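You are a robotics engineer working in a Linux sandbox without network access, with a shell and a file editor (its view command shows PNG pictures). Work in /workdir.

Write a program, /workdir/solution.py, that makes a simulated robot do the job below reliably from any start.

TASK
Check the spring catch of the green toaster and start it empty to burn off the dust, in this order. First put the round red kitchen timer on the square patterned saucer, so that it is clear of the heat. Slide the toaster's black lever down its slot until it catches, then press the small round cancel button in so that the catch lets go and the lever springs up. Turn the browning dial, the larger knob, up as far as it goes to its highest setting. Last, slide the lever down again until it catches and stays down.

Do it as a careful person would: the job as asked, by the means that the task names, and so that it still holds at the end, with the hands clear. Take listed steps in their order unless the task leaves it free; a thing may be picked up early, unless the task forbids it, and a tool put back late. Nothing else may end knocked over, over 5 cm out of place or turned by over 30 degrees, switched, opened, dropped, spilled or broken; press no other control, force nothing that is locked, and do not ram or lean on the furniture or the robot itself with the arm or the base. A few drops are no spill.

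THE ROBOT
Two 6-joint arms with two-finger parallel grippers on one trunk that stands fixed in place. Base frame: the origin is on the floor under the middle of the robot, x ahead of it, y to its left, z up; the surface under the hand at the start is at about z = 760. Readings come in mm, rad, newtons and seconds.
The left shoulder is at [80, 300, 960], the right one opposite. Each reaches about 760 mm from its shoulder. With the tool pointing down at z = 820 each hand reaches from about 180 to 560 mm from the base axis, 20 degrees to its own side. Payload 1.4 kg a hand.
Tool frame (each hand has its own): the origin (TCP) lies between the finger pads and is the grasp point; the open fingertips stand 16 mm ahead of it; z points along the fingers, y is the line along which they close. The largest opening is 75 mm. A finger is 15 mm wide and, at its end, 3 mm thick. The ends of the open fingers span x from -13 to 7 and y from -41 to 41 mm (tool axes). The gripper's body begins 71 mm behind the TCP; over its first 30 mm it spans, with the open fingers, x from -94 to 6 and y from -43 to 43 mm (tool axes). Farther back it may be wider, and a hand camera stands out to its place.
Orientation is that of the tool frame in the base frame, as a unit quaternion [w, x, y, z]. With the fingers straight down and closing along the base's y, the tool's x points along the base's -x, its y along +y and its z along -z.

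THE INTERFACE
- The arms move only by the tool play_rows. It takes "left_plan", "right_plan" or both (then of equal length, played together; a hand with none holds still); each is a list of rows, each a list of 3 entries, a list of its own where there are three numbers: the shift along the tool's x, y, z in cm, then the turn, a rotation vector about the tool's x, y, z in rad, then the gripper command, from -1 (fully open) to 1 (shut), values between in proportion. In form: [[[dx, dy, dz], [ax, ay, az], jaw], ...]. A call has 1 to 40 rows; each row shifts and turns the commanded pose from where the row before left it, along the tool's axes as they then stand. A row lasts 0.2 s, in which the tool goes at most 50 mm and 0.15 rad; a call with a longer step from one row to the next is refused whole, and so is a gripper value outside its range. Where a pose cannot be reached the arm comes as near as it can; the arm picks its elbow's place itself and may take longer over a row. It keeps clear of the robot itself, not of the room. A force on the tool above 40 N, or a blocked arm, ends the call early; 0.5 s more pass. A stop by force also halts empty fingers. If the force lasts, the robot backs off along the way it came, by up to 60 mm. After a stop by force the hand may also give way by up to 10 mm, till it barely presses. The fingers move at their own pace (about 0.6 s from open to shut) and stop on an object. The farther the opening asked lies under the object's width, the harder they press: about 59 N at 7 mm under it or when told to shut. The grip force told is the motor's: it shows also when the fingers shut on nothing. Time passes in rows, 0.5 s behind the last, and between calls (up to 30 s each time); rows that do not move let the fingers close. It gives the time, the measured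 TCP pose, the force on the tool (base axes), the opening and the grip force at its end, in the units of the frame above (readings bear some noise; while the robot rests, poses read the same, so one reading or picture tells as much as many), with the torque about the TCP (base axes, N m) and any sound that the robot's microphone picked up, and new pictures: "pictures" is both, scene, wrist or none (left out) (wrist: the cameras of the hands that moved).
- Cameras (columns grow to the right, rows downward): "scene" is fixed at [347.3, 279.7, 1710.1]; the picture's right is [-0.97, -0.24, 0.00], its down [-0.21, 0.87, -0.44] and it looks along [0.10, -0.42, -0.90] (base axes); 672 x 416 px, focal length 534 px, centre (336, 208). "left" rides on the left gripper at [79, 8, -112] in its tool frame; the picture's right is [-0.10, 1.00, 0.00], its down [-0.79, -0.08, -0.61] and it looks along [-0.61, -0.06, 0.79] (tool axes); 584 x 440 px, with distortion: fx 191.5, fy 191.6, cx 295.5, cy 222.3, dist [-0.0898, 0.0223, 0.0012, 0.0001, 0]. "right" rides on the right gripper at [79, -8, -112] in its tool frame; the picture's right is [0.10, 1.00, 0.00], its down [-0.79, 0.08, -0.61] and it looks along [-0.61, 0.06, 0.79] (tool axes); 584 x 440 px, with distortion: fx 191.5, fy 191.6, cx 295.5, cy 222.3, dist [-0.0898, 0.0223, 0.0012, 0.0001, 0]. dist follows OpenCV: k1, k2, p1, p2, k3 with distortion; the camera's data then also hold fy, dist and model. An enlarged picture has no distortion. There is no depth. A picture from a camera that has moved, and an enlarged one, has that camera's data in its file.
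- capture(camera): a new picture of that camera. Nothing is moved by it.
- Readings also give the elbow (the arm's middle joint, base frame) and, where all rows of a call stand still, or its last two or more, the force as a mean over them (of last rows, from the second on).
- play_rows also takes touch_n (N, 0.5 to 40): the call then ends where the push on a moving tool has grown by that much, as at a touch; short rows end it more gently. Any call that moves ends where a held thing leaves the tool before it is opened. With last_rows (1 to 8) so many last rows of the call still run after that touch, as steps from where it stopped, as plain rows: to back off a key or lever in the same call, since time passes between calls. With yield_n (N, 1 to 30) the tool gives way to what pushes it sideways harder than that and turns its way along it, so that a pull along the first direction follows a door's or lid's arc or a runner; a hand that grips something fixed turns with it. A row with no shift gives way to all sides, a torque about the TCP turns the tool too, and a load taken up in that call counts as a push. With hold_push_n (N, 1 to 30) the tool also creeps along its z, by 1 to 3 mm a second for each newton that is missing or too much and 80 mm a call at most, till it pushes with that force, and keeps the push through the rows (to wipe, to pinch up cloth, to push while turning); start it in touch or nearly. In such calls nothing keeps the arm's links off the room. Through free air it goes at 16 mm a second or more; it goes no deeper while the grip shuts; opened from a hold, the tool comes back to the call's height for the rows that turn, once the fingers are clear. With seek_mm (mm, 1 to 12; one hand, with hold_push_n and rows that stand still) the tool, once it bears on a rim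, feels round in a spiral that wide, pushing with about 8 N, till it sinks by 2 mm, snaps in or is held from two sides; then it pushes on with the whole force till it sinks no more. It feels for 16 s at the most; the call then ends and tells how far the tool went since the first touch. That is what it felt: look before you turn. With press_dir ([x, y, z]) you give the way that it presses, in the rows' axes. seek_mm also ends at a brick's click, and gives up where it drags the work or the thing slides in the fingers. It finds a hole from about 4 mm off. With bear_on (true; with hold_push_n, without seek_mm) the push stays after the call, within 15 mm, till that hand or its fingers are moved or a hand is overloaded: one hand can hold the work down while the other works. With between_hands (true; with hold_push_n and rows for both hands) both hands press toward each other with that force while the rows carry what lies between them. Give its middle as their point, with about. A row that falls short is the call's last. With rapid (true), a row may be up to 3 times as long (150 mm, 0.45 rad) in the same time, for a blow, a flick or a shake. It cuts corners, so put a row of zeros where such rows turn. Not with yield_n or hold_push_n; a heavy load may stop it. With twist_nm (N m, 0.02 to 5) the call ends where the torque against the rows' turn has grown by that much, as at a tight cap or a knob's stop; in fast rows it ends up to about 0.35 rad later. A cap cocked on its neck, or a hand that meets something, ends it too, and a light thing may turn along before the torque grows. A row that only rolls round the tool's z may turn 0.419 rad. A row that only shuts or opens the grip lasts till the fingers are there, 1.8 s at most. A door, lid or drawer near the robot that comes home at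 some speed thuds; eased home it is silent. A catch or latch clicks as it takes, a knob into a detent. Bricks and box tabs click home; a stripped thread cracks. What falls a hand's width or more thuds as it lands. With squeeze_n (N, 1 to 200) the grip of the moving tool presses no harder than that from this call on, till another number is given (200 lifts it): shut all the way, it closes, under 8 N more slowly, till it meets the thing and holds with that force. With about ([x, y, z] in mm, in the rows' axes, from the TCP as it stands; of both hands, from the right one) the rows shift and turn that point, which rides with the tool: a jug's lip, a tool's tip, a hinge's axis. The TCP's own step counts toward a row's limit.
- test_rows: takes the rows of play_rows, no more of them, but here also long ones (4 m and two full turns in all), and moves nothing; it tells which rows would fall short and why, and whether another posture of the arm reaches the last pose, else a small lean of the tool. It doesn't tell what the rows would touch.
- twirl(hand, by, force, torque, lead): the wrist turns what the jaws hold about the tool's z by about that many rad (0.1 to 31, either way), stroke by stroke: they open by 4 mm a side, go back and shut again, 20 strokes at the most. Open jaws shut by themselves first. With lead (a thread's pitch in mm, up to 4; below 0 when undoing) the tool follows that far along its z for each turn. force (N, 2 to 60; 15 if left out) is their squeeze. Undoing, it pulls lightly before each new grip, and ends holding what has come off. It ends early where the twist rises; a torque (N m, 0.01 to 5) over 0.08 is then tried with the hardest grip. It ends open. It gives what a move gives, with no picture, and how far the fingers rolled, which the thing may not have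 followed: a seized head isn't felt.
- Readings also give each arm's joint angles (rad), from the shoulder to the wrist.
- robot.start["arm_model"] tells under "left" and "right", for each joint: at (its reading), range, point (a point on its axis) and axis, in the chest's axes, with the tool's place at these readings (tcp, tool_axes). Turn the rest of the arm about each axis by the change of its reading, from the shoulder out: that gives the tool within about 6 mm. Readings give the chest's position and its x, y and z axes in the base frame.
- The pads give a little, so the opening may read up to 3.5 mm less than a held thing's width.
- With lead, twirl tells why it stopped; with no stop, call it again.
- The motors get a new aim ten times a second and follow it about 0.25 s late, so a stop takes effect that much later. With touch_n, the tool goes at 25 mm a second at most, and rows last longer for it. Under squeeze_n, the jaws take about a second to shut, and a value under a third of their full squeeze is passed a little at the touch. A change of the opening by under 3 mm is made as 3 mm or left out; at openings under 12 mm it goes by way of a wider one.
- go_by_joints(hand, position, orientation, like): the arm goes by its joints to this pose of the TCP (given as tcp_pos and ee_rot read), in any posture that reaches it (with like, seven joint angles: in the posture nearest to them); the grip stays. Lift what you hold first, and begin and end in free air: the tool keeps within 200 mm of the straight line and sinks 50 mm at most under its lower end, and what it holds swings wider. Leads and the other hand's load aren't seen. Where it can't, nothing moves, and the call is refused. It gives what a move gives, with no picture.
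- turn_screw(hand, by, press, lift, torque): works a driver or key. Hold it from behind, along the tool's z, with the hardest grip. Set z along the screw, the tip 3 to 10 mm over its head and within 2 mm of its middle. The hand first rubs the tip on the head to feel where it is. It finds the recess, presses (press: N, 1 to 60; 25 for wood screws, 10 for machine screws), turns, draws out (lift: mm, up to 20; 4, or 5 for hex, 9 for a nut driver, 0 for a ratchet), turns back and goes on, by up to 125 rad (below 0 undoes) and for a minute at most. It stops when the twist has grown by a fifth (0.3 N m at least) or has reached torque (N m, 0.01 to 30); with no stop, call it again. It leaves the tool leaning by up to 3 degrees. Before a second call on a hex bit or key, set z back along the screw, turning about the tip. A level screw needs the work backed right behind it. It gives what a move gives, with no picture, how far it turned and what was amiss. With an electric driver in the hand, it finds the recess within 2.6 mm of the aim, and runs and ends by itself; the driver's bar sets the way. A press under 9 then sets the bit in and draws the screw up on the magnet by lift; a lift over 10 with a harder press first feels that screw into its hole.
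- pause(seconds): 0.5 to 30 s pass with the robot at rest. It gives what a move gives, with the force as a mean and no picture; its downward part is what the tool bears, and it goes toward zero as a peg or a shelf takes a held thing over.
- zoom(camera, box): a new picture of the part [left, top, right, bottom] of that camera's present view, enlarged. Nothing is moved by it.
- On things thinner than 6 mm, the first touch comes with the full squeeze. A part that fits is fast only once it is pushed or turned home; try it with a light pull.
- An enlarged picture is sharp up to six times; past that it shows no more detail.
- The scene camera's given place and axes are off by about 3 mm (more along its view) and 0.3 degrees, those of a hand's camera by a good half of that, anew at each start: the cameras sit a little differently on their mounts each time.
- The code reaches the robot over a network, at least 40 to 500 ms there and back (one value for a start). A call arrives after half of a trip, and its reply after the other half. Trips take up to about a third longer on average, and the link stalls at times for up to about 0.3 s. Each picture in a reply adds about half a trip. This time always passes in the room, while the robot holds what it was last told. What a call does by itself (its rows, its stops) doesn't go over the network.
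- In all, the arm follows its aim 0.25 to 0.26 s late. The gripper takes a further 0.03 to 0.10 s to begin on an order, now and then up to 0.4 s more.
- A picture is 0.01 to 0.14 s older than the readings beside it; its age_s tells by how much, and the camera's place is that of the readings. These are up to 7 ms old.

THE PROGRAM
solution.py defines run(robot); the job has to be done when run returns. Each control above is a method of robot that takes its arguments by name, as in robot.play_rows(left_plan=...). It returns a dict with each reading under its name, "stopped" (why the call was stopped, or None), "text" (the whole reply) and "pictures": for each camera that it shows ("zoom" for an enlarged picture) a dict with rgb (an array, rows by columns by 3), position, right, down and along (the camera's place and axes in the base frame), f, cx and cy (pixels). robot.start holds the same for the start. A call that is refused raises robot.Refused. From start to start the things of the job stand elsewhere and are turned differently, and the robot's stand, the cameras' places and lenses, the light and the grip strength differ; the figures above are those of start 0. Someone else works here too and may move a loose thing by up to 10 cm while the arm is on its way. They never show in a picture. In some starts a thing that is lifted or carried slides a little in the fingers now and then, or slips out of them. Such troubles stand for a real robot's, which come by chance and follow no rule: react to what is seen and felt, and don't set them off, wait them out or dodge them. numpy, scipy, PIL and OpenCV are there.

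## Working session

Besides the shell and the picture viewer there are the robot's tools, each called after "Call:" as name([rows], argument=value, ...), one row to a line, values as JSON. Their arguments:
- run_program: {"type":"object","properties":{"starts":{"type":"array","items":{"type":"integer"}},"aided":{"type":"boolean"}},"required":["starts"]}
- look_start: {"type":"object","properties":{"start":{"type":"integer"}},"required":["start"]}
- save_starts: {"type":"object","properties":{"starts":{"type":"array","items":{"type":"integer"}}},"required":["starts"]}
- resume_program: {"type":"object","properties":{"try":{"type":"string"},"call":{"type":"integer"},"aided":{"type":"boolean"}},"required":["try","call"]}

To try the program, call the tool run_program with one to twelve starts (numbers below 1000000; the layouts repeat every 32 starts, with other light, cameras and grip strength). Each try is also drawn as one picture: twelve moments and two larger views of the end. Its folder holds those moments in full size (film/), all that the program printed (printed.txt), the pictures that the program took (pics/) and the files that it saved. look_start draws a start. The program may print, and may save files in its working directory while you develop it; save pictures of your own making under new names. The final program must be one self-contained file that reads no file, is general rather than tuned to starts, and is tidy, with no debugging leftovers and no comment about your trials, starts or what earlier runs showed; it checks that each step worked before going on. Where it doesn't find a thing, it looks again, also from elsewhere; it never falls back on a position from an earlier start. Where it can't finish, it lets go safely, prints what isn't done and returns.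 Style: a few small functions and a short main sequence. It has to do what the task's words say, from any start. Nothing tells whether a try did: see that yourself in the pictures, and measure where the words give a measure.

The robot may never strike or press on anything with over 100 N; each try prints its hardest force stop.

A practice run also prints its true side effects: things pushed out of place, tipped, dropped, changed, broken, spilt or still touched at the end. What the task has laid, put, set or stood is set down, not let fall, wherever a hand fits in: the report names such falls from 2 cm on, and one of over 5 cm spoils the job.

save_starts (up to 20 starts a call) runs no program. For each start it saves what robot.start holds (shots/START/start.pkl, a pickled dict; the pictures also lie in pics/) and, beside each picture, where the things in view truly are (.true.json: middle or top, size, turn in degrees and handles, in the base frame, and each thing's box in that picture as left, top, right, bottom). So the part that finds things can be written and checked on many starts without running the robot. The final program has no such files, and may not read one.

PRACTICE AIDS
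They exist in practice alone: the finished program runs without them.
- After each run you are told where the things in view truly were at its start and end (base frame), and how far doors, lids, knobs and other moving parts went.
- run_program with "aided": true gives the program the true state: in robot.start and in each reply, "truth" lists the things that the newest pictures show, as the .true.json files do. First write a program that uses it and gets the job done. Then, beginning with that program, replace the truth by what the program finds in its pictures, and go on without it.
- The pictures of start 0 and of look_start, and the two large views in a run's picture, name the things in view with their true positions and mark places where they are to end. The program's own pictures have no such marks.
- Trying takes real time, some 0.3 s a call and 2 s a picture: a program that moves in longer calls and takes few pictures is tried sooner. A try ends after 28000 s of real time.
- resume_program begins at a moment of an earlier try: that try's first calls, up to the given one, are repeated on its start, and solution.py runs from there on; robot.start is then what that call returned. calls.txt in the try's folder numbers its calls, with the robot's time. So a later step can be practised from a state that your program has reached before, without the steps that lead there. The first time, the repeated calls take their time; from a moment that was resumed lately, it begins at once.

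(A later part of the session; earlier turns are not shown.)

```bash
cd /workdir; cat dev/build.sh; cat dev/proxy.py; cat dev/p1_vision.py
```

```text
#!/bin/bash
cd /workdir
if [ "$1" = final ]; then cat dev/p1_vision.py dev/p2_motion.py | grep -v 'LOG(' > solution.py
else cat dev/p1_vision.py dev/p2_motion.py dev/proxy.py $2 > solution.py; fi
python3 -m py_compile solution.py && rm -rf __pycache__; wc -l solution.py


np.set_printoptions(precision=1,suppress=True,linewidth=250)
_f=open('log.txt','w')
def LOG(*a): print('   ',*[round(float(x),2) if isinstance(x,(float,np.floating)) else x for x in a],file=_f,flush=True)
class Proxy:
    def __init__(s,r): s._r=r; s.start=r.start; s.Refused=r.Refused; s.n=0; s.last={}
    def __getattr__(s,name):
        def call(**k):
            r=getattr(s._r,name)(**k); s.n+=1
            T={t['name']:t for t in r.get('truth',[])}
            now={a:T[b].get(c) for a,b,c in(('lev','toaster lever','now'),('btn','toaster cancel button','now'),('dial','toaster browning dial','now'),('T','toaster','centre'),('tim','kitchen timer','centre'),('tilt','kitchen timer','tilt'),('tdial','dial','now'),('S','square patterned saucer','centre')) if b in T}
            tr=' '.join(f"{a}={v}" for a,v in now.items() if s.last.get(a)!=v); s.last.update(now)
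            if 'clock' in r and name not in('zoom','capture'):
                h='left' if 'left_plan' in k or k.get('hand')=='left' else 'right'
                ex=[l for l in r['text'].split('\n') if not l.startswith(('left_','right_','chest','clock','left joints','right joints'))]
                print(s.n,f"t{r['clock']}",h[0],len(k.get(h+'_plan',[])),np.array(r[h+'_tcp_pos']),'F',np.array(r[h+'_contact_force']),'gap',r[h+'_finger_gap'],tr,*ex,r.get('stopped') or '',file=_f,flush=True)
            else: print(s.n,name,k.get('camera'),tr,file=_f,flush=True)
            return r
        return call
"""Put the kitchen timer on the saucer, test the toaster's catch and start it at full browning.

Lengths are in mm and angles in degrees. The scene camera finds things to about a centimetre;
before each contact the hand's own camera corrects where the hand stands relative to the thing.
"""
from collections import namedtuple

import cv2
import numpy as np
from scipy.optimize import least_squares
from scipy.spatial.transform import Rotation

X, Y, Z = np.eye(3)
TABLE = 760.0
TOASTER_HEIGHT, SAUCER_FLOOR, SAUCER_RIM = 190.0, 4.0, 16.0

# Points of the fingertips in the tool frame. The camera rides on the side of the chin.
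TCP, NOSE, CHIN = np.zeros(3), np.array([-5.0, 0, 16]), np.array([4.5, 0, 16])
WRIST = np.array([-43.4, 0, -240.5])

# The toaster's frame stands on the table under the middle of its control face, x pointing into it.
DIAL, BUTTON, LEVER = np.array([0, -30.0, 38]), np.array([0, 30.0, 38]), np.array([-15.0, 0, 163])
DIAL_HEIGHT, DIAL_STOP, LEVER_TRAVEL = 10.5, 250, 76


class Unfinished(Exception):
    """A step could not be done."""


# ---------------------------------------------------------------- geometry and shapes

def turn(degrees):
    """Rotation matrix of a rotation vector."""
    return Rotation.from_rotvec(degrees, degrees=True).as_matrix()


def rotation_vector(matrix):
    return Rotation.from_matrix(matrix).as_rotvec(degrees=True)


def aim(yaw, pitch):
    """Tool axes with the fingers closing level and pointing `pitch` below the horizontal."""
    return turn(yaw * Z) @ turn((pitch + 90) * Y)


class Frame(namedtuple("Frame", "origin axes")):
    def __call__(self, points):
        return points @ self.axes.T + self.origin

    def local(self, points):
        return (points - self.origin) @ self.axes


def block(xs, ys, zs):
    return np.array([[x, y, z] for x in xs for y in ys for z in zs], float)


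def arc(radius, z, first=0, last=360):
    angles = np.radians(np.linspace(first, last, 33))
    return np.column_stack([radius * np.cos(angles), radius * np.sin(angles), np.full(33, z)])


def knob(at, radius, height):
    return at + np.vstack([arc(radius, 0), arc(radius, height - 1), arc(radius - 1, height)]) @ turn(-90 * Y).T


# An edge is a curve, or with `solid` the outline of a convex body as far as `solid(points)` holds.
# `colour` weighs how the logarithms of red, green and blue inside it exceed those outside.
Edge = namedtuple("Edge", "points colour solid", defaults=[None])
ANY, DARK, LIGHT = np.array([[0, 0, 0], [-1, 0, 0], [0, 0, 1]])
RED, WHITE, NOT_GREEN = np.array([[0.5, -0.5, 0], [-0.7, 0, 1], [1, -1.5, 0]])


def whole(points):
    return np.ones(len(points), bool)


HANDLE = np.vstack([block([-22, -6], [-16.5, 16.5], [154, 161]), block([-24, -6], [-14.5, 14.5], [152.5, 162.5])])
PANEL = {"dial": Edge(knob(DIAL, 11.2, DIAL_HEIGHT), NOT_GREEN, whole),
         "button": Edge(knob(BUTTON, 6.2, 4), NOT_GREEN, whole),
         "slot": Edge(block([-0.5], [-3.5, 3.5], [72.5, 165]), NOT_GREEN, lambda p: p[:, 2] < 145),
         "plinth": Edge(block([-1], [45, -14], [17]), NOT_GREEN),
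         "lever up": Edge(HANDLE, NOT_GREEN, whole),
         "lever down": Edge(HANDLE - LEVER_TRAVEL * Z, NOT_GREEN, whole)}
TIMER = {"scale bottom": Edge(arc(31, 35.5, 255, 105), LIGHT),
         "scale top": Edge(arc(31, 50.5, 255, 105), RED),
         "left": Edge(block([-5.5], [30.5], [3, 50]), ANY),
         "right": Edge(block([-5.5], [-30.5], [3, 50]), ANY)}
SAUCER = {"rim": Edge(np.vstack([corner + arc(9, SAUCER_RIM) for corner in block([-53.5, 53.5], [-53.5, 53.5], [0])]),
                      WHITE, whole)}


# ---------------------------------------------------------------- pictures

class View:
    """A picture as logarithms of its colours, which hardly depend on exposure, with its camera."""

    def __init__(self, picture):
        self.image = np.log(cv2.GaussianBlur(picture["rgb"].astype(np.float32), (0, 0), 1.0) + 8)
        self.camera = Frame(np.array(picture["position"]), np.array([picture[k] for k in ("right", "down", "along")]).T)
        self.focal, self.centre = picture["f"], np.array([picture["cx"], picture["cy"]]) - 0.5

    def project(self, points):
        local = self.camera.local(points)
        return local[..., :2] / np.maximum(local[..., 2:], 1) * self.focal + self.centre

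    def colours(self, pixels):
        """Colours at a two-dimensional array of pixels, NaN where nothing is seen."""
        return cv2.remap(self.image, pixels.astype(np.float32), None, cv2.INTER_LINEAR, borderValue=[np.nan] * 3)

    def hide(self, points):
        cv2.fillConvexPoly(self.image, cv2.convexHull(self.project(points).astype(np.int32)), [np.nan] * 3)

    def contrast(self, pixels, normals, colours):
        step = self.colours(pixels - normals) - self.colours(pixels + normals)
        return np.where(colours.any(1), (step * colours).sum(2), abs(step).mean(2))

    def trace(self, shape, place):
        """Points along a shape's edges, with their normals in the picture, colours and edge numbers."""
        traces = []
        for number, edge in enumerate(shape.values()):
            points, pixels = edge.points, self.project(place(edge.points))
            if edge.solid:
                hull = cv2.convexHull(pixels.astype(np.float32), returnPoints=False).ravel()
                points, pixels = points[np.r_[hull, hull[0]]], pixels[np.r_[hull, hull[0]]]
            sides = np.diff(pixels, axis=0)
            length = np.r_[0, np.cumsum(np.linalg.norm(sides, axis=1))]
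            at = np.linspace(0, length[-1], int(np.clip(length[-1] / 3, 8, 200)))[1:-1]
            sides = sides[np.searchsorted(length, at) - 1]
            normals = sides[:, ::-1] * [1, -1] / np.linalg.norm(sides, axis=1)[:, None]
            points = np.column_stack([np.interp(at, length, coordinate) for coordinate in points.T])
            keep = (edge.solid or whole)(points)
            traces.append((points[keep], normals[keep], np.tile(edge.colour, (keep.sum(), 1)), np.full(keep.sum(), number)))
        return [np.concatenate(column) for column in zip(*traces)]

    def fit(self, shape, place, spread, search):
        """Parameters x, expected within `spread`, at which place(x, points) lays a shape on the picture's edges.

        Looks up to `search` pixels around. Also tells what share of each edge was found.
        """
        x = np.zeros(len(spread))
        points, normals, colours, _ = self.trace(shape, lambda p: place(x, p))
        pixels = self.project(place(x, points))
        middles = pixels.mean(0) + np.mgrid[-search:search + 1:3, -search:search + 1:3].reshape(2, -1, 1).transpose(1, 2, 0)
        best = -np.inf
        for warp in [scale * turn(roll * Z)[:2, :2] for scale in (1, 0.93, 1.07) for roll in (0, -4, 4)]:
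            tries = (pixels - pixels.mean(0)) @ warp + middles
            scores = np.nan_to_num(self.contrast(tries, 4 * normals, colours)).clip(-0.4, 0.4).sum(1)
            if scores.max() > best:
                best, found = scores.max(), tries[scores.argmax()]
        for window in (9, 5, 3, 2):
            probes = found + np.arange(-window, window + 0.1, 0.25)[:, None, None] * normals
            steps = np.nan_to_num(self.contrast(probes, 1.5 * normals, colours))
            found, clear = probes[steps.argmax(0), np.arange(len(points))], steps.max(0) > 0.12

            def misfit(x):
                off = ((self.project(place(x, points)) - found) * normals).sum(1)[clear]
                return np.r_[0.7 * np.arcsinh(off / 0.7), x / spread]

            x = least_squares(misfit, x).x
            points, normals, colours, numbers = self.trace(shape, lambda p: place(x, p))
            found = self.project(place(x, points))
        steps = self.contrast(found[None], 2 * normals, colours)[0]
        hits, seen = (np.bincount(numbers, count, len(shape)) for count in (steps > 0.12, ~np.isnan(steps)))
        return x, dict(zip(shape, hits / np.maximum(seen, 10)))

    def match(self, colour, level, depth, yaws):
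        """Best score and frame of a flat figure at a height that has a colour inside and lacks it outside.

        `depth(x, y)` is how far a point lies inside the figure; `colour(r, g, b)` is positive for that colour.
        """
        grid = np.mgrid[200:950:2, -550:550:2, level:level + 1].transpose(1, 2, 3, 0)[:, :, 0]
        plan = np.nan_to_num(np.clip(10 * colour(*cv2.split(self.colours(self.project(grid)))), -1, 1))
        around = np.mgrid[-130:131:2, -130:131:2].transpose(1, 2, 0)
        matches = []
        for yaw in yaws:
            inset = depth(*cv2.split(around @ turn(yaw * Z)[:2, :2]))
            inside, outside = abs(inset - 6) < 6, abs(inset + 6) < 6
            scores = cv2.filter2D(plan, -1, inside / inside.sum() - outside / outside.sum(), borderType=cv2.BORDER_CONSTANT)
            matches.append((scores.max() / 2, Frame(grid.reshape(-1, 3)[scores.argmax()], turn(yaw * Z))))
        return max(matches, key=lambda match: match[0])


def find_toaster(view):
    """The toaster, by the steel slot plate within its green top. Its controls are on the end nearer the robot."""
    score, plate = view.match(lambda r, g, b: np.minimum(g - r - 0.1, g - b + 0.08), TABLE + TOASTER_HEIGHT,
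                              lambda x, y: np.maximum(abs(x) - 92, abs(y) - 52), range(-90, 90, 2))
    LOG('toaster', score, plate.origin)
    return Frame(plate(np.array([-135, 0, -TOASTER_HEIGHT])), plate.axes) if score > 0.3 else None


def find_saucer(view):
    """The saucer, by its white square rim."""
    score, rim = view.match(lambda r, g, b: np.minimum(0.38 - abs(r - b), b - 4.5), TABLE + SAUCER_RIM,
                            lambda x, y: 62 - np.maximum(abs(x), abs(y)), range(-45, 45, 3))
    LOG('saucer', score, rim.origin)
    return Frame(rim.origin - SAUCER_RIM * Z, rim.axes) if score > 0.6 else None


def find_timer(view):
    """The foot of the timer, by its round red cap, whose size tells whether it is on the toaster or below."""
    cap = 52
    score, top = max((view.match(lambda r, g, b: r - np.maximum(g, b) - 0.8, level + cap, lambda x, y: 31 - np.hypot(x, y), [0])
                      for level in (TABLE + TOASTER_HEIGHT, TABLE)), key=lambda match: match[0])
    LOG('timer', score, top.origin)
    return top.origin - cap * Z if score > 0.65 else None
```

```bash
cd /workdir; cat dev/p2_motion.py; cat dev/lg.sh; cat dev/e1.py; ls runs
```

```text
# ---------------------------------------------------------------- the hands

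class Hand:
    """An arm with its gripper. Its pose is the motors' reading, corrected by what its camera last saw."""

    def __init__(self, robot, side):
        self.robot, self.side, self.jaw = robot, side, -1.0
        self.shoulder = np.array([60.0, 300 if side == "left" else -300, 960])
        self.shift, self.twist, self.mount = np.zeros(3), np.eye(3), np.zeros(3)
        self.lead = np.zeros(6)  # shift and turn of the commanded wrist from the measured one
        self.note(robot.start)
        self.home = self.reading

    def note(self, reply):
        rotation = Rotation.from_quat(np.roll(reply[self.side + "_ee_rot"], -1))
        self.reading = Frame(np.array(reply[self.side + "_tcp_pos"]), rotation.as_matrix())
        self.gap, self.force = reply[self.side + "_finger_gap"], np.array(reply[self.side + "_contact_force"])
        self.stopped, self.clicked = reply.get("stopped"), "click" in reply.get("text", "")

    @property
    def pose(self):
        return Frame(self.reading.origin + self.shift, self.twist @ self.reading.axes)

    def reach(self, point):
        """Yaw from the shoulder to a point, and the steepest pitch up to 45 at which the arm gets there."""
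        out = point - self.shift - self.shoulder
        yaw = np.degrees(np.arctan2(out[1], out[0]))
        for pitch in range(45, -1, -1):
            wrist = out - self.twist.T @ aim(yaw, pitch) @ -WRIST - 20 * turn(yaw * Z) @ X
            if np.linalg.norm(wrist) < 504:
                break
        return yaw, pitch

    def follow(self, poses, lead=None, **options):
        """Command a path from the present pose on, while the command's lead over the tool changes to `lead`."""
        commands = []
        for pose, ahead in zip([self.pose] + poses, np.linspace(self.lead, self.lead if lead is None else lead, len(poses) + 1)):
            axes = pose.axes @ turn(ahead[3:])
            commands.append(Frame(pose(WRIST) + ahead[:3] - axes @ WRIST, axes))
        rows = [[(last.local(new.origin) / 10).tolist(), np.radians(rotation_vector(last.axes.T @ new.axes)).tolist(), self.jaw]
                for last, new in zip(commands, commands[1:])]
        self.note(self.robot.play_rows(**{self.side + "_plan": rows}, pictures="none", **options))
        self.lead = np.r_[commands[-1](WRIST) - self.pose(WRIST), rotation_vector(self.pose.axes.T @ commands[-1].axes)] * (not self.stopped)
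        LOG('lead', self.lead)

    def step(self, to, axes, point=TCP, pace=25, lead=None):
        """Command the straight move that would bring a point of the tool to a place."""
        start = self.pose
        shift, swing = to - axes @ point - start.origin, rotation_vector(axes @ start.axes.T)
        rows = np.ceil(max(np.linalg.norm(shift) / pace, np.linalg.norm(swing) / 6, 1 if lead is None else 10))
        self.follow([Frame(start.origin + shift * k, turn(swing * k) @ start.axes) for k in np.linspace(0, 1, int(min(rows, 40)) + 1)[1:]], lead)

    def move(self, to, axes, point=TCP, within=8, pace=25):
        """Step until the soft joints have let the point come near enough, or the arm is stopped."""
        for _ in range(5):
            self.step(to, axes, point, pace)
            if self.stopped or np.linalg.norm(self.pose(point) - to) < within:
                break

    def set_gap(self, gap):
        """Have the fingers go to this opening during the next move."""
        self.jaw = 1 - gap / 37.5

    def grip(self, gap, squeeze=200):
        self.set_gap(gap)
        self.follow([self.pose], squeeze_n=squeeze)

    def view(self, box=(165, 50, 425, 300)):
        view = View(self.robot.zoom(camera=self.side, box=list(box))["pictures"]["zoom"])
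        view.camera = Frame(self.pose(self.reading.local(view.camera.origin) + self.mount), self.twist @ view.camera.axes)
        return view

    def calibrate(self):
        """Learn how the camera sits on its mount from where it sees the open fingertips."""
        half = self.gap / 2 + 0.6
        tip = np.vstack([block([5.8, -5], [half, half + 2.8], [16]), block([4.9, -19], [half], [0]), [[4.9, half + 6.5, 0]]])
        tips = {side: Edge(tip * [1, side, 1], DARK, lambda p: p[:, 2] > 2) for side in (-1, 1)}
        offset, found = self.view((205, 120, 385, 270)).fit(tips, lambda x, p: self.pose(p - x), np.full(3, 3.0), 15)
        LOG('mount', self.side, offset, found)
        if min(found.values()) > 0.8:
            self.mount = self.mount + offset

    def sight(self, frame, shape, needed, wide=False):
        """Correct the hand's pose by a shape in view. Gives the view and the shape's clear edges, if the needed ones are among them."""
        view, pose, half = self.view(), self.pose, self.gap / 2
        for side in (-1, 1):
            finger = np.vstack([block([7, -9], [half - 2, half + 5], [19]), block([9, -94], [half - 2, half + 30], [-60])])
            view.hide(pose(finger * [1, side, 1]))
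        spread = np.array([15, 15, 15, 4, 4, 2] if wide else [4, 4, 4, 1.5, 1.5, 1])
        x, found = view.fit(shape, lambda x, p: (frame(p) - pose.origin - x[:3]) @ turn(x[3:]) + pose.origin, spread, 120 if wide else 30)
        clear = {name for name in found if found[name] > 0.6}
        LOG('sight', x, {k: int(100 * v) for k, v in found.items()}, 'total', self.shift + x[:3], Rotation.from_matrix(turn(x[3:]) @ self.twist).as_rotvec(degrees=True))
        if not needed <= clear or (abs(x) > 4 * spread).any():
            return None
        self.shift, self.twist = self.shift + x[:3], turn(x[3:]) @ self.twist
        view.camera = Frame(self.pose(pose.local(view.camera.origin)), turn(x[3:]) @ view.camera.axes)
        return Sighting(view, clear)

    def back_off(self, distance):
        self.move(self.pose(-distance * Z), self.pose.axes, within=12, pace=15)

    def park(self):
        if np.linalg.norm(self.reading.origin - self.home.origin) > 30:
            self.back_off(70)
            self.set_gap(75)
            self.move(self.home.origin + self.shift, self.twist @ self.home.axes, within=25)


Sighting = namedtuple("Sighting", "view clear")


def scene(robot):
    return View(robot.capture(camera="scene")["pictures"]["scene"])


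def look_for(find, hand):
    for _ in range(2):
        found = find(scene(hand.robot))
        if found is not None:
            return found
        hand.park()
    raise Unfinished("not found: " + find.__name__)


# ---------------------------------------------------------------- the timer

def holds_timer(hand):
    return 54 < hand.gap < 66


def pick_timer(hand, foot):
    """Grip the timer from the side and lift it. Gives its frame in the tool's, or None if that failed."""
    waist = foot + 28 * Z
    for distance, wide in ((95, True), (50, False)):
        yaw, pitch = hand.reach(waist)
        axes = aim(yaw, pitch)
        hand.move(waist, axes, distance * Z, within=15 if wide else 4)
        if not hand.sight(Frame(foot, turn(yaw * Z)), TIMER, {"scale bottom", "scale top"}, wide):
            return None
    LOG('pick', yaw, pitch)
    hand.move(waist, axes, 18 * Z, within=2, pace=12)
    hand.move(waist, axes, within=2.5, pace=8)
    hand.grip(0, squeeze=35)
    held = Frame(hand.pose.local(foot) * [1, 0, 1], axes.T)
    LOG('held', held.origin, hand.gap)
    if holds_timer(hand):
        hand.step(waist + 55 * Z, axes, pace=12)
        hand.move(waist + 35 * Z - 10 * turn(yaw * Z) @ X, axes, within=12, pace=12)
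    return held if holds_timer(hand) else None


def carry_to_saucer(hand, held):
    for _ in range(4):
        saucer = look_for(find_saucer, hand)
        spot = saucer(SAUCER_FLOOR * Z)
        yaw, steepest = hand.reach(spot + 30 * Z)
        gripped = np.degrees(np.arcsin(-held.axes[2, 2]))
        pitch = min(steepest, max(gripped, 34))
        outward, here = turn(yaw * Z) @ X, hand.pose.origin
        lookout = spot + 85 * Z - 60 * outward
        radius = min(np.hypot(*(p - hand.shoulder)[:2]) for p in (here, lookout))
        hand.move((hand.shoulder + radius * outward) * [1, 1, 0] + here[2] * Z, aim(yaw, gripped), within=20)
        if holds_timer(hand):
            hand.move(lookout, aim(yaw, pitch))
        if not holds_timer(hand):
            return
        if hand.sight(saucer, SAUCER, {"rim"}, wide=True):
            break
    else:
        raise Unfinished("the saucer was not found again")
    yaw, steepest = hand.reach(spot + 30 * Z)
    pitch = min(steepest, max(gripped, 34))
    LOG('place', yaw, pitch, gripped)
    spot = spot + 31 * abs(np.sin(np.radians(pitch - gripped))) * Z
    hand.move(spot + 25 * Z, aim(yaw, pitch), held.origin, within=4, pace=15)
    hand.step(spot - 16 * Z - 4 * outward, aim(yaw, pitch), held.origin, pace=5)
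    LOG('foot', hand.pose(held.origin) - spot)
    hand.grip(75)
    LOG('foot', hand.pose(held.origin) - spot)


def put_timer_on_saucer(hands):
    for _ in range(5):
        foot, saucer = look_for(find_timer, hands[0]), look_for(find_saucer, hands[0])
        if np.linalg.norm(foot - saucer.origin) < 22:
            return
        hand = min(hands, key=lambda hand: np.linalg.norm(saucer.origin - hand.shoulder))
        held = pick_timer(hand, foot)
        if held:
            carry_to_saucer(hand, held)
        hand.grip(75)
        hand.park()
    raise Unfinished("the timer would not stay on the saucer")


# ---------------------------------------------------------------- the toaster

class Controls:
    """The toaster's controls, worked by the nearer hand."""

    def __init__(self, hands):
        self.toaster = look_for(find_toaster, hands[0])
        self.hand = min(hands, key=lambda hand: np.linalg.norm(self.toaster.origin - hand.shoulder))
        self.sighting = None

    def tool(self, roll=0, pitch=30):
        return self.toaster.axes @ turn(roll * X) @ aim(0, pitch)

    def go(self, place, axes, point=NOSE, **options):
        self.hand.move(self.toaster(np.array(place)), axes, point, **options)

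    def where(self, point):
        return self.toaster.local(self.hand.pose(point))

    def look(self, wide=False):
        self.sighting = self.hand.sight(self.toaster, PANEL, {"dial", "button"}, wide)
        return self.sighting

    def survey(self):
        """Stand back and look at all the controls; find the toaster anew where they are not as expected."""
        self.hand.set_gap(75)
        for _ in range(4):
            if not self.sighting:
                self.toaster = look_for(find_toaster, self.hand)
                self.go([-120, 0, 150], self.tool(pitch=35), within=15)
                if not self.look(wide=True):
                    continue
            self.go([-60, 0, 135], self.tool(pitch=35))
            if self.look():
                return self.sighting.clear
        raise Unfinished("the toaster's controls were not found")

    def latch_lever(self):
        hand, axes = self.hand, self.tool(pitch=30)
        self.survey()
        for firmness in (1, 3, 5):
            hand.set_gap(0)
            self.go(LEVER + [-30, 0, 18], axes, CHIN, within=12)
            self.go(LEVER + [-2, 0, 12], axes, CHIN, within=3, pace=12)
            slack = hand.lead
            for _ in range(35):
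                height = self.where(CHIN)[2]
                hand.step(self.toaster(LEVER * X + [-5, 0, height - 12]), axes, CHIN, pace=5)
                now = self.where(CHIN)
                LOG('chin', now)
                firmness -= now[2] < LEVER[2] - LEVER_TRAVEL + 6 and height - now[2] < 2
                if not firmness or hand.stopped or hand.force[2] > 34:
                    break
            hand.step(self.toaster(now + 25 * Z), axes, CHIN, lead=slack * 0)
            LOG('chin', self.where(CHIN))
            self.go(self.where(CHIN) + [-35, 0, 15], axes, CHIN, within=15)
            if "lever down" in self.survey():
                return
        raise Unfinished("the lever did not stay down")

    def press_cancel(self):
        hand, axes, target = self.hand, self.tool(roll=-25), BUTTON - 2 * Z
        for limit in (14, 22, 32):
            hand.set_gap(0)
            self.go(target + [-32, 0, 22], axes, within=4)
            if self.look():
                self.go(target - 22 * X, axes, within=3, pace=12)
                self.go(target - 13 * X, axes, within=1.5, pace=5)
                for _ in range(limit):
                    tip = self.where(NOSE)
                    hand.step(self.toaster(tip + (target - tip) * [0, 0.6, 0.6] + 3 * X), axes, NOSE)
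                    LOG('nose', self.where(NOSE) - BUTTON)
                    if hand.clicked or hand.stopped or self.where(NOSE)[0] > 3 or np.linalg.norm(hand.force) > limit:
                        break
                hand.step(self.toaster(target - 45 * X), axes, NOSE, lead=np.zeros(6))
            if "lever up" in self.survey():
                return
        raise Unfinished("the lever did not spring up")

    def dial_angle(self):
        """Where the white mark on the dial points, clockwise from the top."""
        angles = np.arange(-55, 305)
        spokes = np.outer(np.cos(np.radians(angles)), Z) - np.outer(np.sin(np.radians(angles)), Y)
        points = self.toaster(DIAL - DIAL_HEIGHT * X + np.arange(5, 10)[:, None, None] * spokes)
        light = self.sighting.view.colours(self.sighting.view.project(points))[..., 2].mean(0)
        angle = np.median(angles[light > (np.nanmax(light) + np.nanmedian(light)) / 2])
        LOG('mark', angle, np.nanmax(light) - np.nanmedian(light), np.isnan(light).sum())
        return angle

    def turn_dial_up(self):
        hand, axes, target = self.hand, self.tool(roll=20), DIAL - 3 * turn(20 * X) @ Z
        squeeze, angle, stroke = 15, 0, 0
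        hand.set_gap(40)
        self.go(target + [-45, 0, 15], axes)
        self.look()
        for _ in range(12):
            self.go(target - 18 * X, axes, within=2, pace=12)
            if not self.look():
                self.survey()
                continue
            before, angle = angle, self.dial_angle()
            if angle > DIAL_STOP - 8 and before + stroke > DIAL_STOP + 10:
                self.go(target + [-45, 0, 15], axes)
                return
            if angle - before < stroke / 3:
                squeeze = min(2 * squeeze, 60)
            stroke = np.clip(DIAL_STOP + 15 - angle, 15, 40)
            self.go(target - 3 * X, axes, within=1.5, pace=5)
            hand.grip(0, squeeze)
            LOG('nose', self.where(NOSE) - DIAL)
            pivot, start = self.toaster(DIAL), hand.pose
            rolls = [turn(roll * self.toaster.axes @ X) for roll in np.linspace(0, stroke, 11)[1:]]
            hand.follow([Frame(pivot + roll @ (start.origin - pivot), roll @ start.axes) for roll in rolls])
            hand.grip(40)
            self.go(target - 18 * X, hand.pose.axes, within=5, pace=8)
        raise Unfinished("the dial did not reach its highest setting")


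# ---------------------------------------------------------------- the job

def run(robot):
    robot = Proxy(robot)  # LOG(
    hands = [Hand(robot, "left"), Hand(robot, "right")]
    for hand in hands:
        hand.calibrate()
    try:
        put_timer_on_saucer(hands)
        controls = Controls(hands)
        controls.latch_lever()
        controls.press_cancel()
        controls.turn_dial_up()
        controls.latch_lever()
    except (Unfinished, robot.Refused) as reason:
        print("Not done:", reason)
    for hand in hands:
        hand.park()
#!/bin/bash
# usage: lg.sh run from to
sed "s/'//g; s/gap //; s/np.float64//g; s/stops so far: [0-9]*//; s/  */ /g; s/\[ /[/g" /workdir/runs/$1/log.txt | awk '/^ /{printf " |%s",$0; next}{printf "\n%s",$0}' | awk -v a=${2:-0} -v b=${3:-9999} '$1+0>=a && $1+0<=b' | cut -c1-${4:-230}

def run(robot):
    robot=Proxy(robot); h=Hand(robot,'right'); h.set_gap(0)
    P=np.array([500.,-290,760])
    for pitch in (40,60,88):
        A=aim(0,pitch); LOG('=== pitch',pitch)
        h.move(P+50*Z,A,CHIN); h.lead*=0
        for _ in range(22):
            z=h.pose(CHIN)[2]
            h.step(P*[1,1,0]+[-3,0,z-12],A,CHIN,pace=5)
            LOG('lag',h.pose(WRIST)+h.lead[:3]-h.pose.axes@turn(h.lead[3:])@WRIST-h.pose.origin)
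            if h.stopped: break
        h.move(P+50*Z,A,CHIN)
    A=aim(0,40); h.move(P+25*Z,A,CHIN)
    for f in (10,20,28):
        LOG('=== hold',f)
        h.follow([h.pose]*20,hold_push_n=f,press_dir=(-A.T@Z).tolist(),bear_on=True)
    h.move(P+50*Z,A,CHIN)
003_start0
004_start0
005_start0
005_start11
005_start14
005_start16
005_start24
005_start3
005_start7
005_start8
006_start0
007_start0
008_start0
008_start7
009_start0
009_start11
010_start0
```

```bash
cd /workdir; dev/lg.sh 009_start0 20 110 260
```

```text
20 t20.8 l 8 [475.7 87.8 864.8] F [-1.2 -0.8 2.1] 60.9 tim=[472.0, 92.0, 849.0] tilt=5 tdial=0.1  | lead [0.9 3.5 5.7 -0. -2.6 0.1]
21 t21.5 l 1 [475.9 91.5 856.2] F [-2.8 0.9 -1.5] 60.9 tim=[472.0, 96.0, 841.0] tilt=6  | lead [1.4 2.8 7. 0. -2.4 0.2]
22 zoom left  | sight [-1.7 -6. 4. 0.9 -0.2 -0.3] {rim: 98} total [-7.2 11.9 -4. ] [2.3 0.8 -1.4] | place -26.01 34 26.0
23 t23.8 l 5 [536.6 67.2 827.5] F [-7. 4.1 0.5] 60.9 tim=[533.0, 72.0, 812.0]  | lead [2.2 3.8 6.8 0.2 -2. -0.1]
24 t26.2 l 9 [540.8 64.7 798.7] F [-1.2 -0.4 2.2] 60.9 tim=[538.0, 70.0, 783.0] tilt=4  | lead [-1.5 5.8 -0.9 0. -0. -0.3] | foot [5.9 -3.5 -2.4]
25 t27.2 l 1 [540.8 64.8 798.7] F [-1. 0.6 1.6] 74.9 tim=[538.0, 70.0, 781.0] tilt=0  | lead [-1.7 5. -0.8 -0.1 0. -0.1] | foot [5.9 -3.6 -2.4]
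26 t27.9 l 1 [540.8 64.8 798.7] F [-1.9 0.5 2. ] 74.9  | lead [-1.7 5. -0.8 -0.1 0. -0.1]
27 t29.5 l 5 [486.1 91.4 825. ] F [3.7 -2.7 -2.4] 74.9  | lead [-2.5 6.2 7. -0.1 -0.9 -0.1]
28 t32.2 l 11 [392.4 297.9 879.7] F [-4.3 -0.1 -1.7] 74.9  | lead [8.4 5. 12.7 -0.4 0.3 0.1]
29 capture scene  | timer 0.78 [532. 80. 812.]
30 capture scene  | saucer 0.92 [524. 82. 776.]
31 capture scene  | toaster 0.88 [684. -120. 950.]
32 capture scene  | toaster 0.88 [684. -120. 950.]
33 t36.2 r 10 [414.1 -119.5 917.3] F [3.2 1.2 0.6] 75.0  | lead [-1.8 0.7 -2.9 0.3 -0.2 0.1]
34 zoom right  | sight [-14.5 2.2 -17.5 -0.8 0.2 1.5] {dial: 92, button: 100, slot: 100, plinth: 100, lever up: 90, lever down: 9} total [-14.5 2.2 -17.5] [-0.8 0.2 1.5]
35 t38.1 r 3 [483. -124.2 916.9] F [-6.6 -3.3 -0.3] 75.0  | lead [4.4 2.2 -0.7 0.2 0.3 0. ]
36 zoom right  | sight [3.7 2. 4.5 0.5 1.3 0.5] {dial: 92, button: 100, slot: 100, plinth: 100, lever up: 90, lever down: 0} total [-10.8 4.2 -13. ] [-0.3 1.4 2. ]
37 t39.4 r 3 [502.8 -122.8 956.2] F [2.7 1.8 -1.4] 0.0  | lead [0.8 0. 4.4 0.1 -1.1 0.4]
38 t40.6 r 3 [530.6 -127.6 969.4] F [-7.9 -2. -1. ] 0.0  | lead [4.3 2.6 -1.6 -0.2 -0.1 -0.3]
39 t41.3 r 1 [532. -125. 960.6] F [-4.6 -2.1 -0.5] 0.0  | lead [3.9 3.2 -1.8 -0.3 0.1 -0.3]
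40 t42.5 r 3 [531.8 -123.2 953.8] F [0.4 0.4 2.5] 0.0  | lead [1.9 4. -5.2 0.1 0.6 -0.5] | chin [-16.3 1.1 169. ]
41 t43.6 r 3 [532.4 -121.8 949.7] F [-0.1 0.2 2.9] 0.0  | lead [1.3 4.4 -8.6 0.7 1.9 -1. ] | chin [-15.6 2.6 165.1]
42 t44.8 r 3 [534.1 -122.7 949. ] F [0.6 -0.9 4.2] 0.0  | lead [0.9 3.7 -12.9 0.7 4. -1.8] | chin [-13.7 1.6 164.5]
43 t46.0 r 3 [534.6 -122.6 948.5] F [0.8 0.2 4.3] 0.0  | lead [0.7 4.4 -16.4 1.1 6.3 -3. ] | chin [-13.2 1.8 164.1]
44 t47.1 r 3 [533.4 -121.6 947. ] F [0.9 -0.5 5.5] 0.0 lev=0.8  | lead [1.3 3.7 -19.4 1.4 8.4 -4.1] | chin [-14.4 2.8 162.5]
45 t48.3 r 3 [530.6 -123.2 940.2] F [-3. -2. 6.2] 0.0 lev=7.4  | lead [1.1 3.1 -21.5 1.4 9.2 -4.4] | chin [-17.5 1. 155.5]
46 t49.4 r 3 [532.5 -122.1 934.6] F [-1.2 -0.2 9.8] 0.0 lev=12.4  | lead [-0.5 1.7 -24.5 1.4 10.2 -4.9] | chin [-15.5 2.1 149.9]
47 t50.6 r 3 [532.8 -122.1 930. ] F [0.5 0.2 9.1] 0.0 lev=16.4  | lead [-0.7 1.8 -26.4 1.9 11.8 -5.5] | chin [-15.1 2.3 145.4]
48 t51.7 r 3 [532.2 -121.9 924.3] F [-0.4 -0.1 10.2] 0.0 lev=21.9  | lead [-1.3 0.6 -28.3 2. 13. -6.1] | chin [-15.8 2.4 139.6]
49 t52.9 r 3 [532.7 -122.3 918.7] F [1.8 1.2 9.8] 0.0 lev=27.1  | lead [-2.1 0.7 -30. 2.4 14.4 -6.8] | chin [-15.3 2. 134.1]
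50 t54.0 r 3 [531.4 -122.6 913.2] F [-1.2 0.1 11.2] 0.0 lev=31.7  | lead [-3. -0.2 -33.5 2.5 15.2 -7.3] | chin [-16.7 1.6 128.5]
51 t55.2 r 3 [531.9 -122.6 906. ] F [0.1 0. 12.2] 0.0 lev=38.3  | lead [-4.1 -1. -35. 2.6 16.1 -7.7] | chin [-16.1 1.7 121.3]
52 t56.4 r 3 [532.1 -123.2 899.7] F [-4.6 -1.6 12.2] 0.0 lev=44.0  | lead [-5.1 -1.3 -37. 2.7 17.2 -8.2] | chin [-15.9 1. 115. ]
53 t57.5 r 3 [531.7 -122.3 892.7] F [-1.1 0.1 13.5] 0.0 lev=50.5  | lead [-6.3 -2.9 -39.2 2.7 18. -8.6] | chin [-16.4 1.9 108. ]
54 t59.2 r 3 [531. -124.2 877.8] F [-0.3 -0.8 1.7] 0.0 lev=75.4 stopped in row 3 (right hand): the arm was blocked (hand on something outside); the commanded pose is now the measured one stopped in row 3 (right hand): the arm was blocked (hand on something out
55 t61.7 r 10 [525. -125.1 889.2] F [2.1 1.3 -3.3] 0.0  | lead [-1.2 0.6 5.4 0.2 -2.6 1.2] | chin [-23.8 -1. 103.8]
56 t62.7 r 2 [492.8 -125.1 908.7] F [3.4 0.9 0. ] 0.0  | lead [-4.5 1.7 0.6 0.4 -2.6 1. ]
57 t64.0 r 1 [481. -126.7 907.9] F [0.2 -0.8 -2.8] 75.0  | lead [-2.3 2. 5. -0.1 -2.8 1. ]
58 zoom right  | sight [1.3 -2.5 -3.5 -0.1 -0.9 0.2] {dial: 89, button: 100, slot: 81, plinth: 100, lever up: 0, lever down: 91} total [-9.5 1.7 -16.5] [-0.4 0.6 2.2]
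59 t65.7 r 5 [510.7 -85.4 846.3] F [-4.7 -5.1 1.7] 0.0  | lead [0.6 4.4 -2.1 1.2 -1.5 0.2]
60 t66.4 r 1 [510.8 -88.1 839. ] F [-3.1 -4. 2.1] 0.0  | lead [0.8 2.7 -2.3 1.2 -1.2 0.5]
61 zoom right  | sight [7.8 -1.2 2.6 -0.9 0.3 -0.7] {dial: 95, button: 100, slot: 83, plinth: 100, lever up: 0, lever down: 81} total [-1.7 0.5 -13.9] [-1.3 0.9 1.5]
62 t67.8 r 3 [513.3 -85.7 816.7] F [-4.4 -4.6 2.5] 0.0  | lead [0.8 -1.1 -4.2 0.9 -0.9 0.4]
63 t68.6 r 1 [513.4 -87.2 814.4] F [-0.1 0.4 2.5] 0.0  | lead [0.1 -3.9 -4.6 0.6 -0.8 0.4]
64 t69.6 r 2 [517.1 -92.7 808. ] F [-3. -0.7 1.5] 0.0  | lead [2.6 -1.1 -1.2 0.6 -1.4 0.7]
65 t70.6 r 2 [522.8 -88.6 814.3] F [-3.2 -2.2 -0.5] 0.0  | lead [1.9 -0.1 -1.8 0.8 -1.1 0.3]
66 t71.4 r 1 [522.4 -88.2 814. ] F [-1.7 0.3 1.9] 0.0  | lead [1.4 0.3 -2.3 1. -0.9 0.1]
67 t72.2 r 1 [521.7 -89. 812.8] F [-1.6 -1.9 1.5] 0.0  | lead [0.5 0.6 -2.8 1.1 -1.1 0.4]
68 t72.9 r 1 [522.4 -89.6 812. ] F [-3.3 -3. 2.3] 0.0  | lead [2.6 0.5 -1.7 1. -1.2 0.6] | nose [-12. -0.7 -3.2]
69 t73.7 r 1 [525. -88.6 813.8] F [-4. -1.3 2.2] 0.0  | lead [3.2 -0.1 -2.5 0.9 -1.1 0.5] | nose [-9.4 0.3 -1.4]
70 t74.4 r 1 [527.7 -90.1 812.6] F [-4.6 -2. 2.1] 0.0  | lead [3.6 0.2 -1.1 0.6 -1.1 0.4] | nose [-6.7 -1.3 -2.6]
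71 t75.2 r 1 [530. -89.2 812.3] F [-3.6 -1.9 2.3] 0.0 btn=0.1  | lead [3.7 -0.2 -1. 0.7 -1.3 0.6] | nose [-4.4 -0.3 -3. ]
72 t75.9 r 1 [530.7 -88.9 810.7] F [-5.1 -2. 1.6] 0.0 lev=-0.0 btn=0.7 heard: pop  | lead [4.1 -1.3 -0.9 0.8 -2. 1.4] | nose [-3.7 0. -4.7]
73 t76.7 r 1 [531.3 -89.3 809.6] F [-5.8 -2.2 1.9] 0.0 btn=1.2 heard: click  | lead [4.9 -2. 0.2 0.9 -2.5 2. ] | nose [-3.1 -0.4 -5.8]
74 t79.3 r 10 [485.4 -88.2 802.3] F [3.5 2.2 -2.7] 0.0 btn=-0.0  | lead [-0.9 0.3 4.3 1.2 -1.7 1.5]
75 t80.8 r 5 [476.5 -123. 914.6] F [-0.5 -0.9 -2.5] 74.9  | lead [-3.5 -3.1 3. -0.3 -1.9 1.1]
76 zoom right  | sight [-6.5 4.1 1.7 1. 1.2 0.5] {dial: 94, button: 100, slot: 100, plinth: 100, lever up: 92, lever down: 0} total [-8.2 4.5 -12.2] [-0.3 2.1 2.1]
77 t82.3 r 4 [496.5 -157.6 834.8] F [0.5 1.8 2.4] 39.9  | lead [-2.6 1. -3.5 0. -1.4 0.5]
78 t83.1 r 1 [493.7 -157.1 824. ] F [-1.3 -0.5 3.6] 39.9  | lead [-1. 3.6 -2.2 -0. -1.6 0. ]
79 zoom right  | sight [1.3 0.1 -0.8 -0.1 -0.9 -0.8] {dial: 94, button: 100, slot: 0, plinth: 100, lever up: 0, lever down: 0} total [-6.9 4.6 -13.1] [-0.3 1.2 1.3]
80 t84.4 r 3 [520.1 -152.3 812.3] F [-4.1 -0.7 2.1] 39.9  | lead [1.8 -0.1 -1.5 -0.2 -1.1 -0. ]
81 t85.1 r 1 [521.5 -155.1 811.9] F [-3.6 0.3 1.5] 39.9  | lead [1.6 0.4 -1.8 -0.2 -1.1 -0.1]
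82 zoom right  | sight [-0.6 1.9 0.7 0.2 0. -0.7] {dial: 97, button: 100, slot: 0, plinth: 100, lever up: 0, lever down: 0} total [-7.4 6.5 -12.4] [-0.1 1.2 0.6] | mark 97.0 2.28 0
83 t86.6 r 4 [538. -156.1 811.7] F [-4.8 0.6 3.9] 39.9  | lead [-0.1 -0.2 -3.4 -0.3 -1.4 -0.3]
84 t88.6 r 1 [537.3 -155.8 809.9] F [-2.3 -0.2 1.2] 23.2 dial=99.9  | lead [-0.3 1.2 -2.1 0.1 -1.8 -0. ] | nose [-2.8 2.2 -4.1]
85 t91.2 r 10 [536.3 -157.2 809.3] F [-3.1 0.4 3.2] 23.2 dial=138.4  | lead [1. 0.2 -4.6 -0.8 -1.7 0.8]
86 t92.1 r 1 [536. -157.9 807.7] F [-2.3 1.2 3. ] 40.3  | lead [1.3 0.7 -3.3 -1. -1.6 0.2]
87 t93.1 r 2 [522.3 -159.3 801. ] F [2.3 0.2 -2.2] 40.3  | lead [-0.3 0.6 1.1 -2. -2.1 -0.3]
88 t94.0 r 2 [522.6 -158.7 809.1] F [2.2 0.8 -3.6] 40.3  | lead [-0.3 0.1 2.1 -2. -1.9 -0.3]
89 t96.0 r 7 [520.2 -152.8 809.6] F [-0.9 -1.2 -2.8] 40.3  | lead [-0.4 2.8 3.6 -0.6 -2.6 -0.5]
90 t96.8 r 1 [521.9 -156.3 811.2] F [0.5 -0.6 -3.1] 40.3  | lead [0.2 3.2 4.3 -0.2 -2.5 -0.3]
91 zoom right  | sight [0.1 -2.1 -0.8 0.2 0.4 -0.4] {dial: 95, button: 100, slot: 0, plinth: 100, lever up: 0, lever down: 0} total [-7.3 4.4 -13.2] [0.1 1.6 0.2] | mark 137.5 1.72 0
92 t98.3 r 4 [539.5 -153. 823.4] F [-3.1 -0.7 2.3] 40.3  | lead [0.7 1.9 -3. 0.2 -1.3 -0.5]
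93 t99.4 r 3 [536.4 -154.4 810. ] F [-3. -1.3 2.4] 40.3  | lead [0.7 1.3 -2. 0. -1.5 -0.3]
94 t100.2 r 1 [537.2 -154. 810.5] F [-4.8 -1.1 1.2] 40.3  | lead [0.1 0. -1.4 -0.1 -1.7 0. ]
95 t100.9 r 1 [537.3 -155. 810.9] F [0. 0.9 0.6] 40.3  | lead [-0.4 0. -0.7 -0.2 -1.7 0.2]
96 t102.9 r 1 [537.5 -155.8 810.8] F [0.4 0.1 -0.8] 23.4  | lead [-1. 0.3 -1.3 -0.3 -1.9 0.1] | nose [-2.5 -0.1 -3.9]
97 t105.4 r 10 [535.9 -157.5 809.7] F [-0.7 1.8 0.9] 23.2 dial=176.9 heard: click  | lead [1.3 -0.5 -4.3 -1.3 -1.6 0.5]
98 t106.4 r 1 [536.6 -158.9 810. ] F [-2.3 -0.2 2.6] 40.2  | lead [0.9 1.2 -3.5 -1.2 -1.5 -0. ]
99 t107.3 r 2 [523.1 -157.7 804.8] F [2.2 -1.2 -0.1] 40.2  | lead [-1.8 3.1 -0.3 -1.7 -2. -0.3]
100 t108.1 r 1 [521.2 -157.4 807.2] F [2.2 -0.6 -3.5] 40.2  | lead [-0.6 2.4 1.3 -2.2 -1.8 -0.3]
101 t110.1 r 7 [519.8 -148.7 809.9] F [1. -1. 0.2] 40.2  | lead [-1. 2.8 2.6 -0.8 -2.7 -0.3]
102 t110.8 r 1 [521.4 -152. 811.5] F [-2.5 -1.6 0.7] 40.2  | lead [-1.1 1.8 2.8 -0.4 -2.9 0.1]
103 t111.6 r 1 [522. -154.1 811.7] F [1.6 1.1 -2.7] 40.2  | lead [-1.4 2.1 2.8 -0.1 -3. 0.3]
104 zoom right  | sight [-1.2 1.9 -0. -0.2 -0.2 -0.1] {dial: 95, button: 100, slot: 0, plinth: 100, lever up: 0, lever down: 0} total [-8.5 6.3 -13.2] [-0.1 1.4 0.1] | mark 177.0 1.51 0
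105 t113.1 r 4 [540.8 -155.7 823.1] F [-5.4 -0.9 3.8] 40.2  | lead [0.8 0.8 -2.3 0.2 -1.3 0.1]
106 t114.3 r 3 [537.8 -156.9 810.6] F [-4.9 -2.4 4.1] 40.2  | lead [-0.2 0.6 -2.9 -0. -1.7 0.1]
107 t115.1 r 1 [539.1 -156.8 811.6] F [-1.2 -0.7 1.8] 40.2  | lead [-1.3 0.5 -3. -0.2 -1.8 0.2]
108 t117.2 r 1 [539.3 -156.6 811.9] F [-0.3 0.2 1.7] 23.5 dial=177.0  | lead [-1.3 0.6 -2.9 -0.1 -1.7 0.1] | nose [-1.9 1. -2.8]
109 t119.8 r 10 [538.1 -158.7 810.2] F [-0.3 1.8 -0.2] 23.5 dial=215.7 heard: click  | lead [-0.2 0.5 -4.9 -0.8 -1.8 1.1]
110 t120.8 r 1 [538.5 -159.5 808.9] F [-0.7 0.5 2.1] 39.5  | lead [0. 0.2 -4. -1.1 -1.5 0.4]
```

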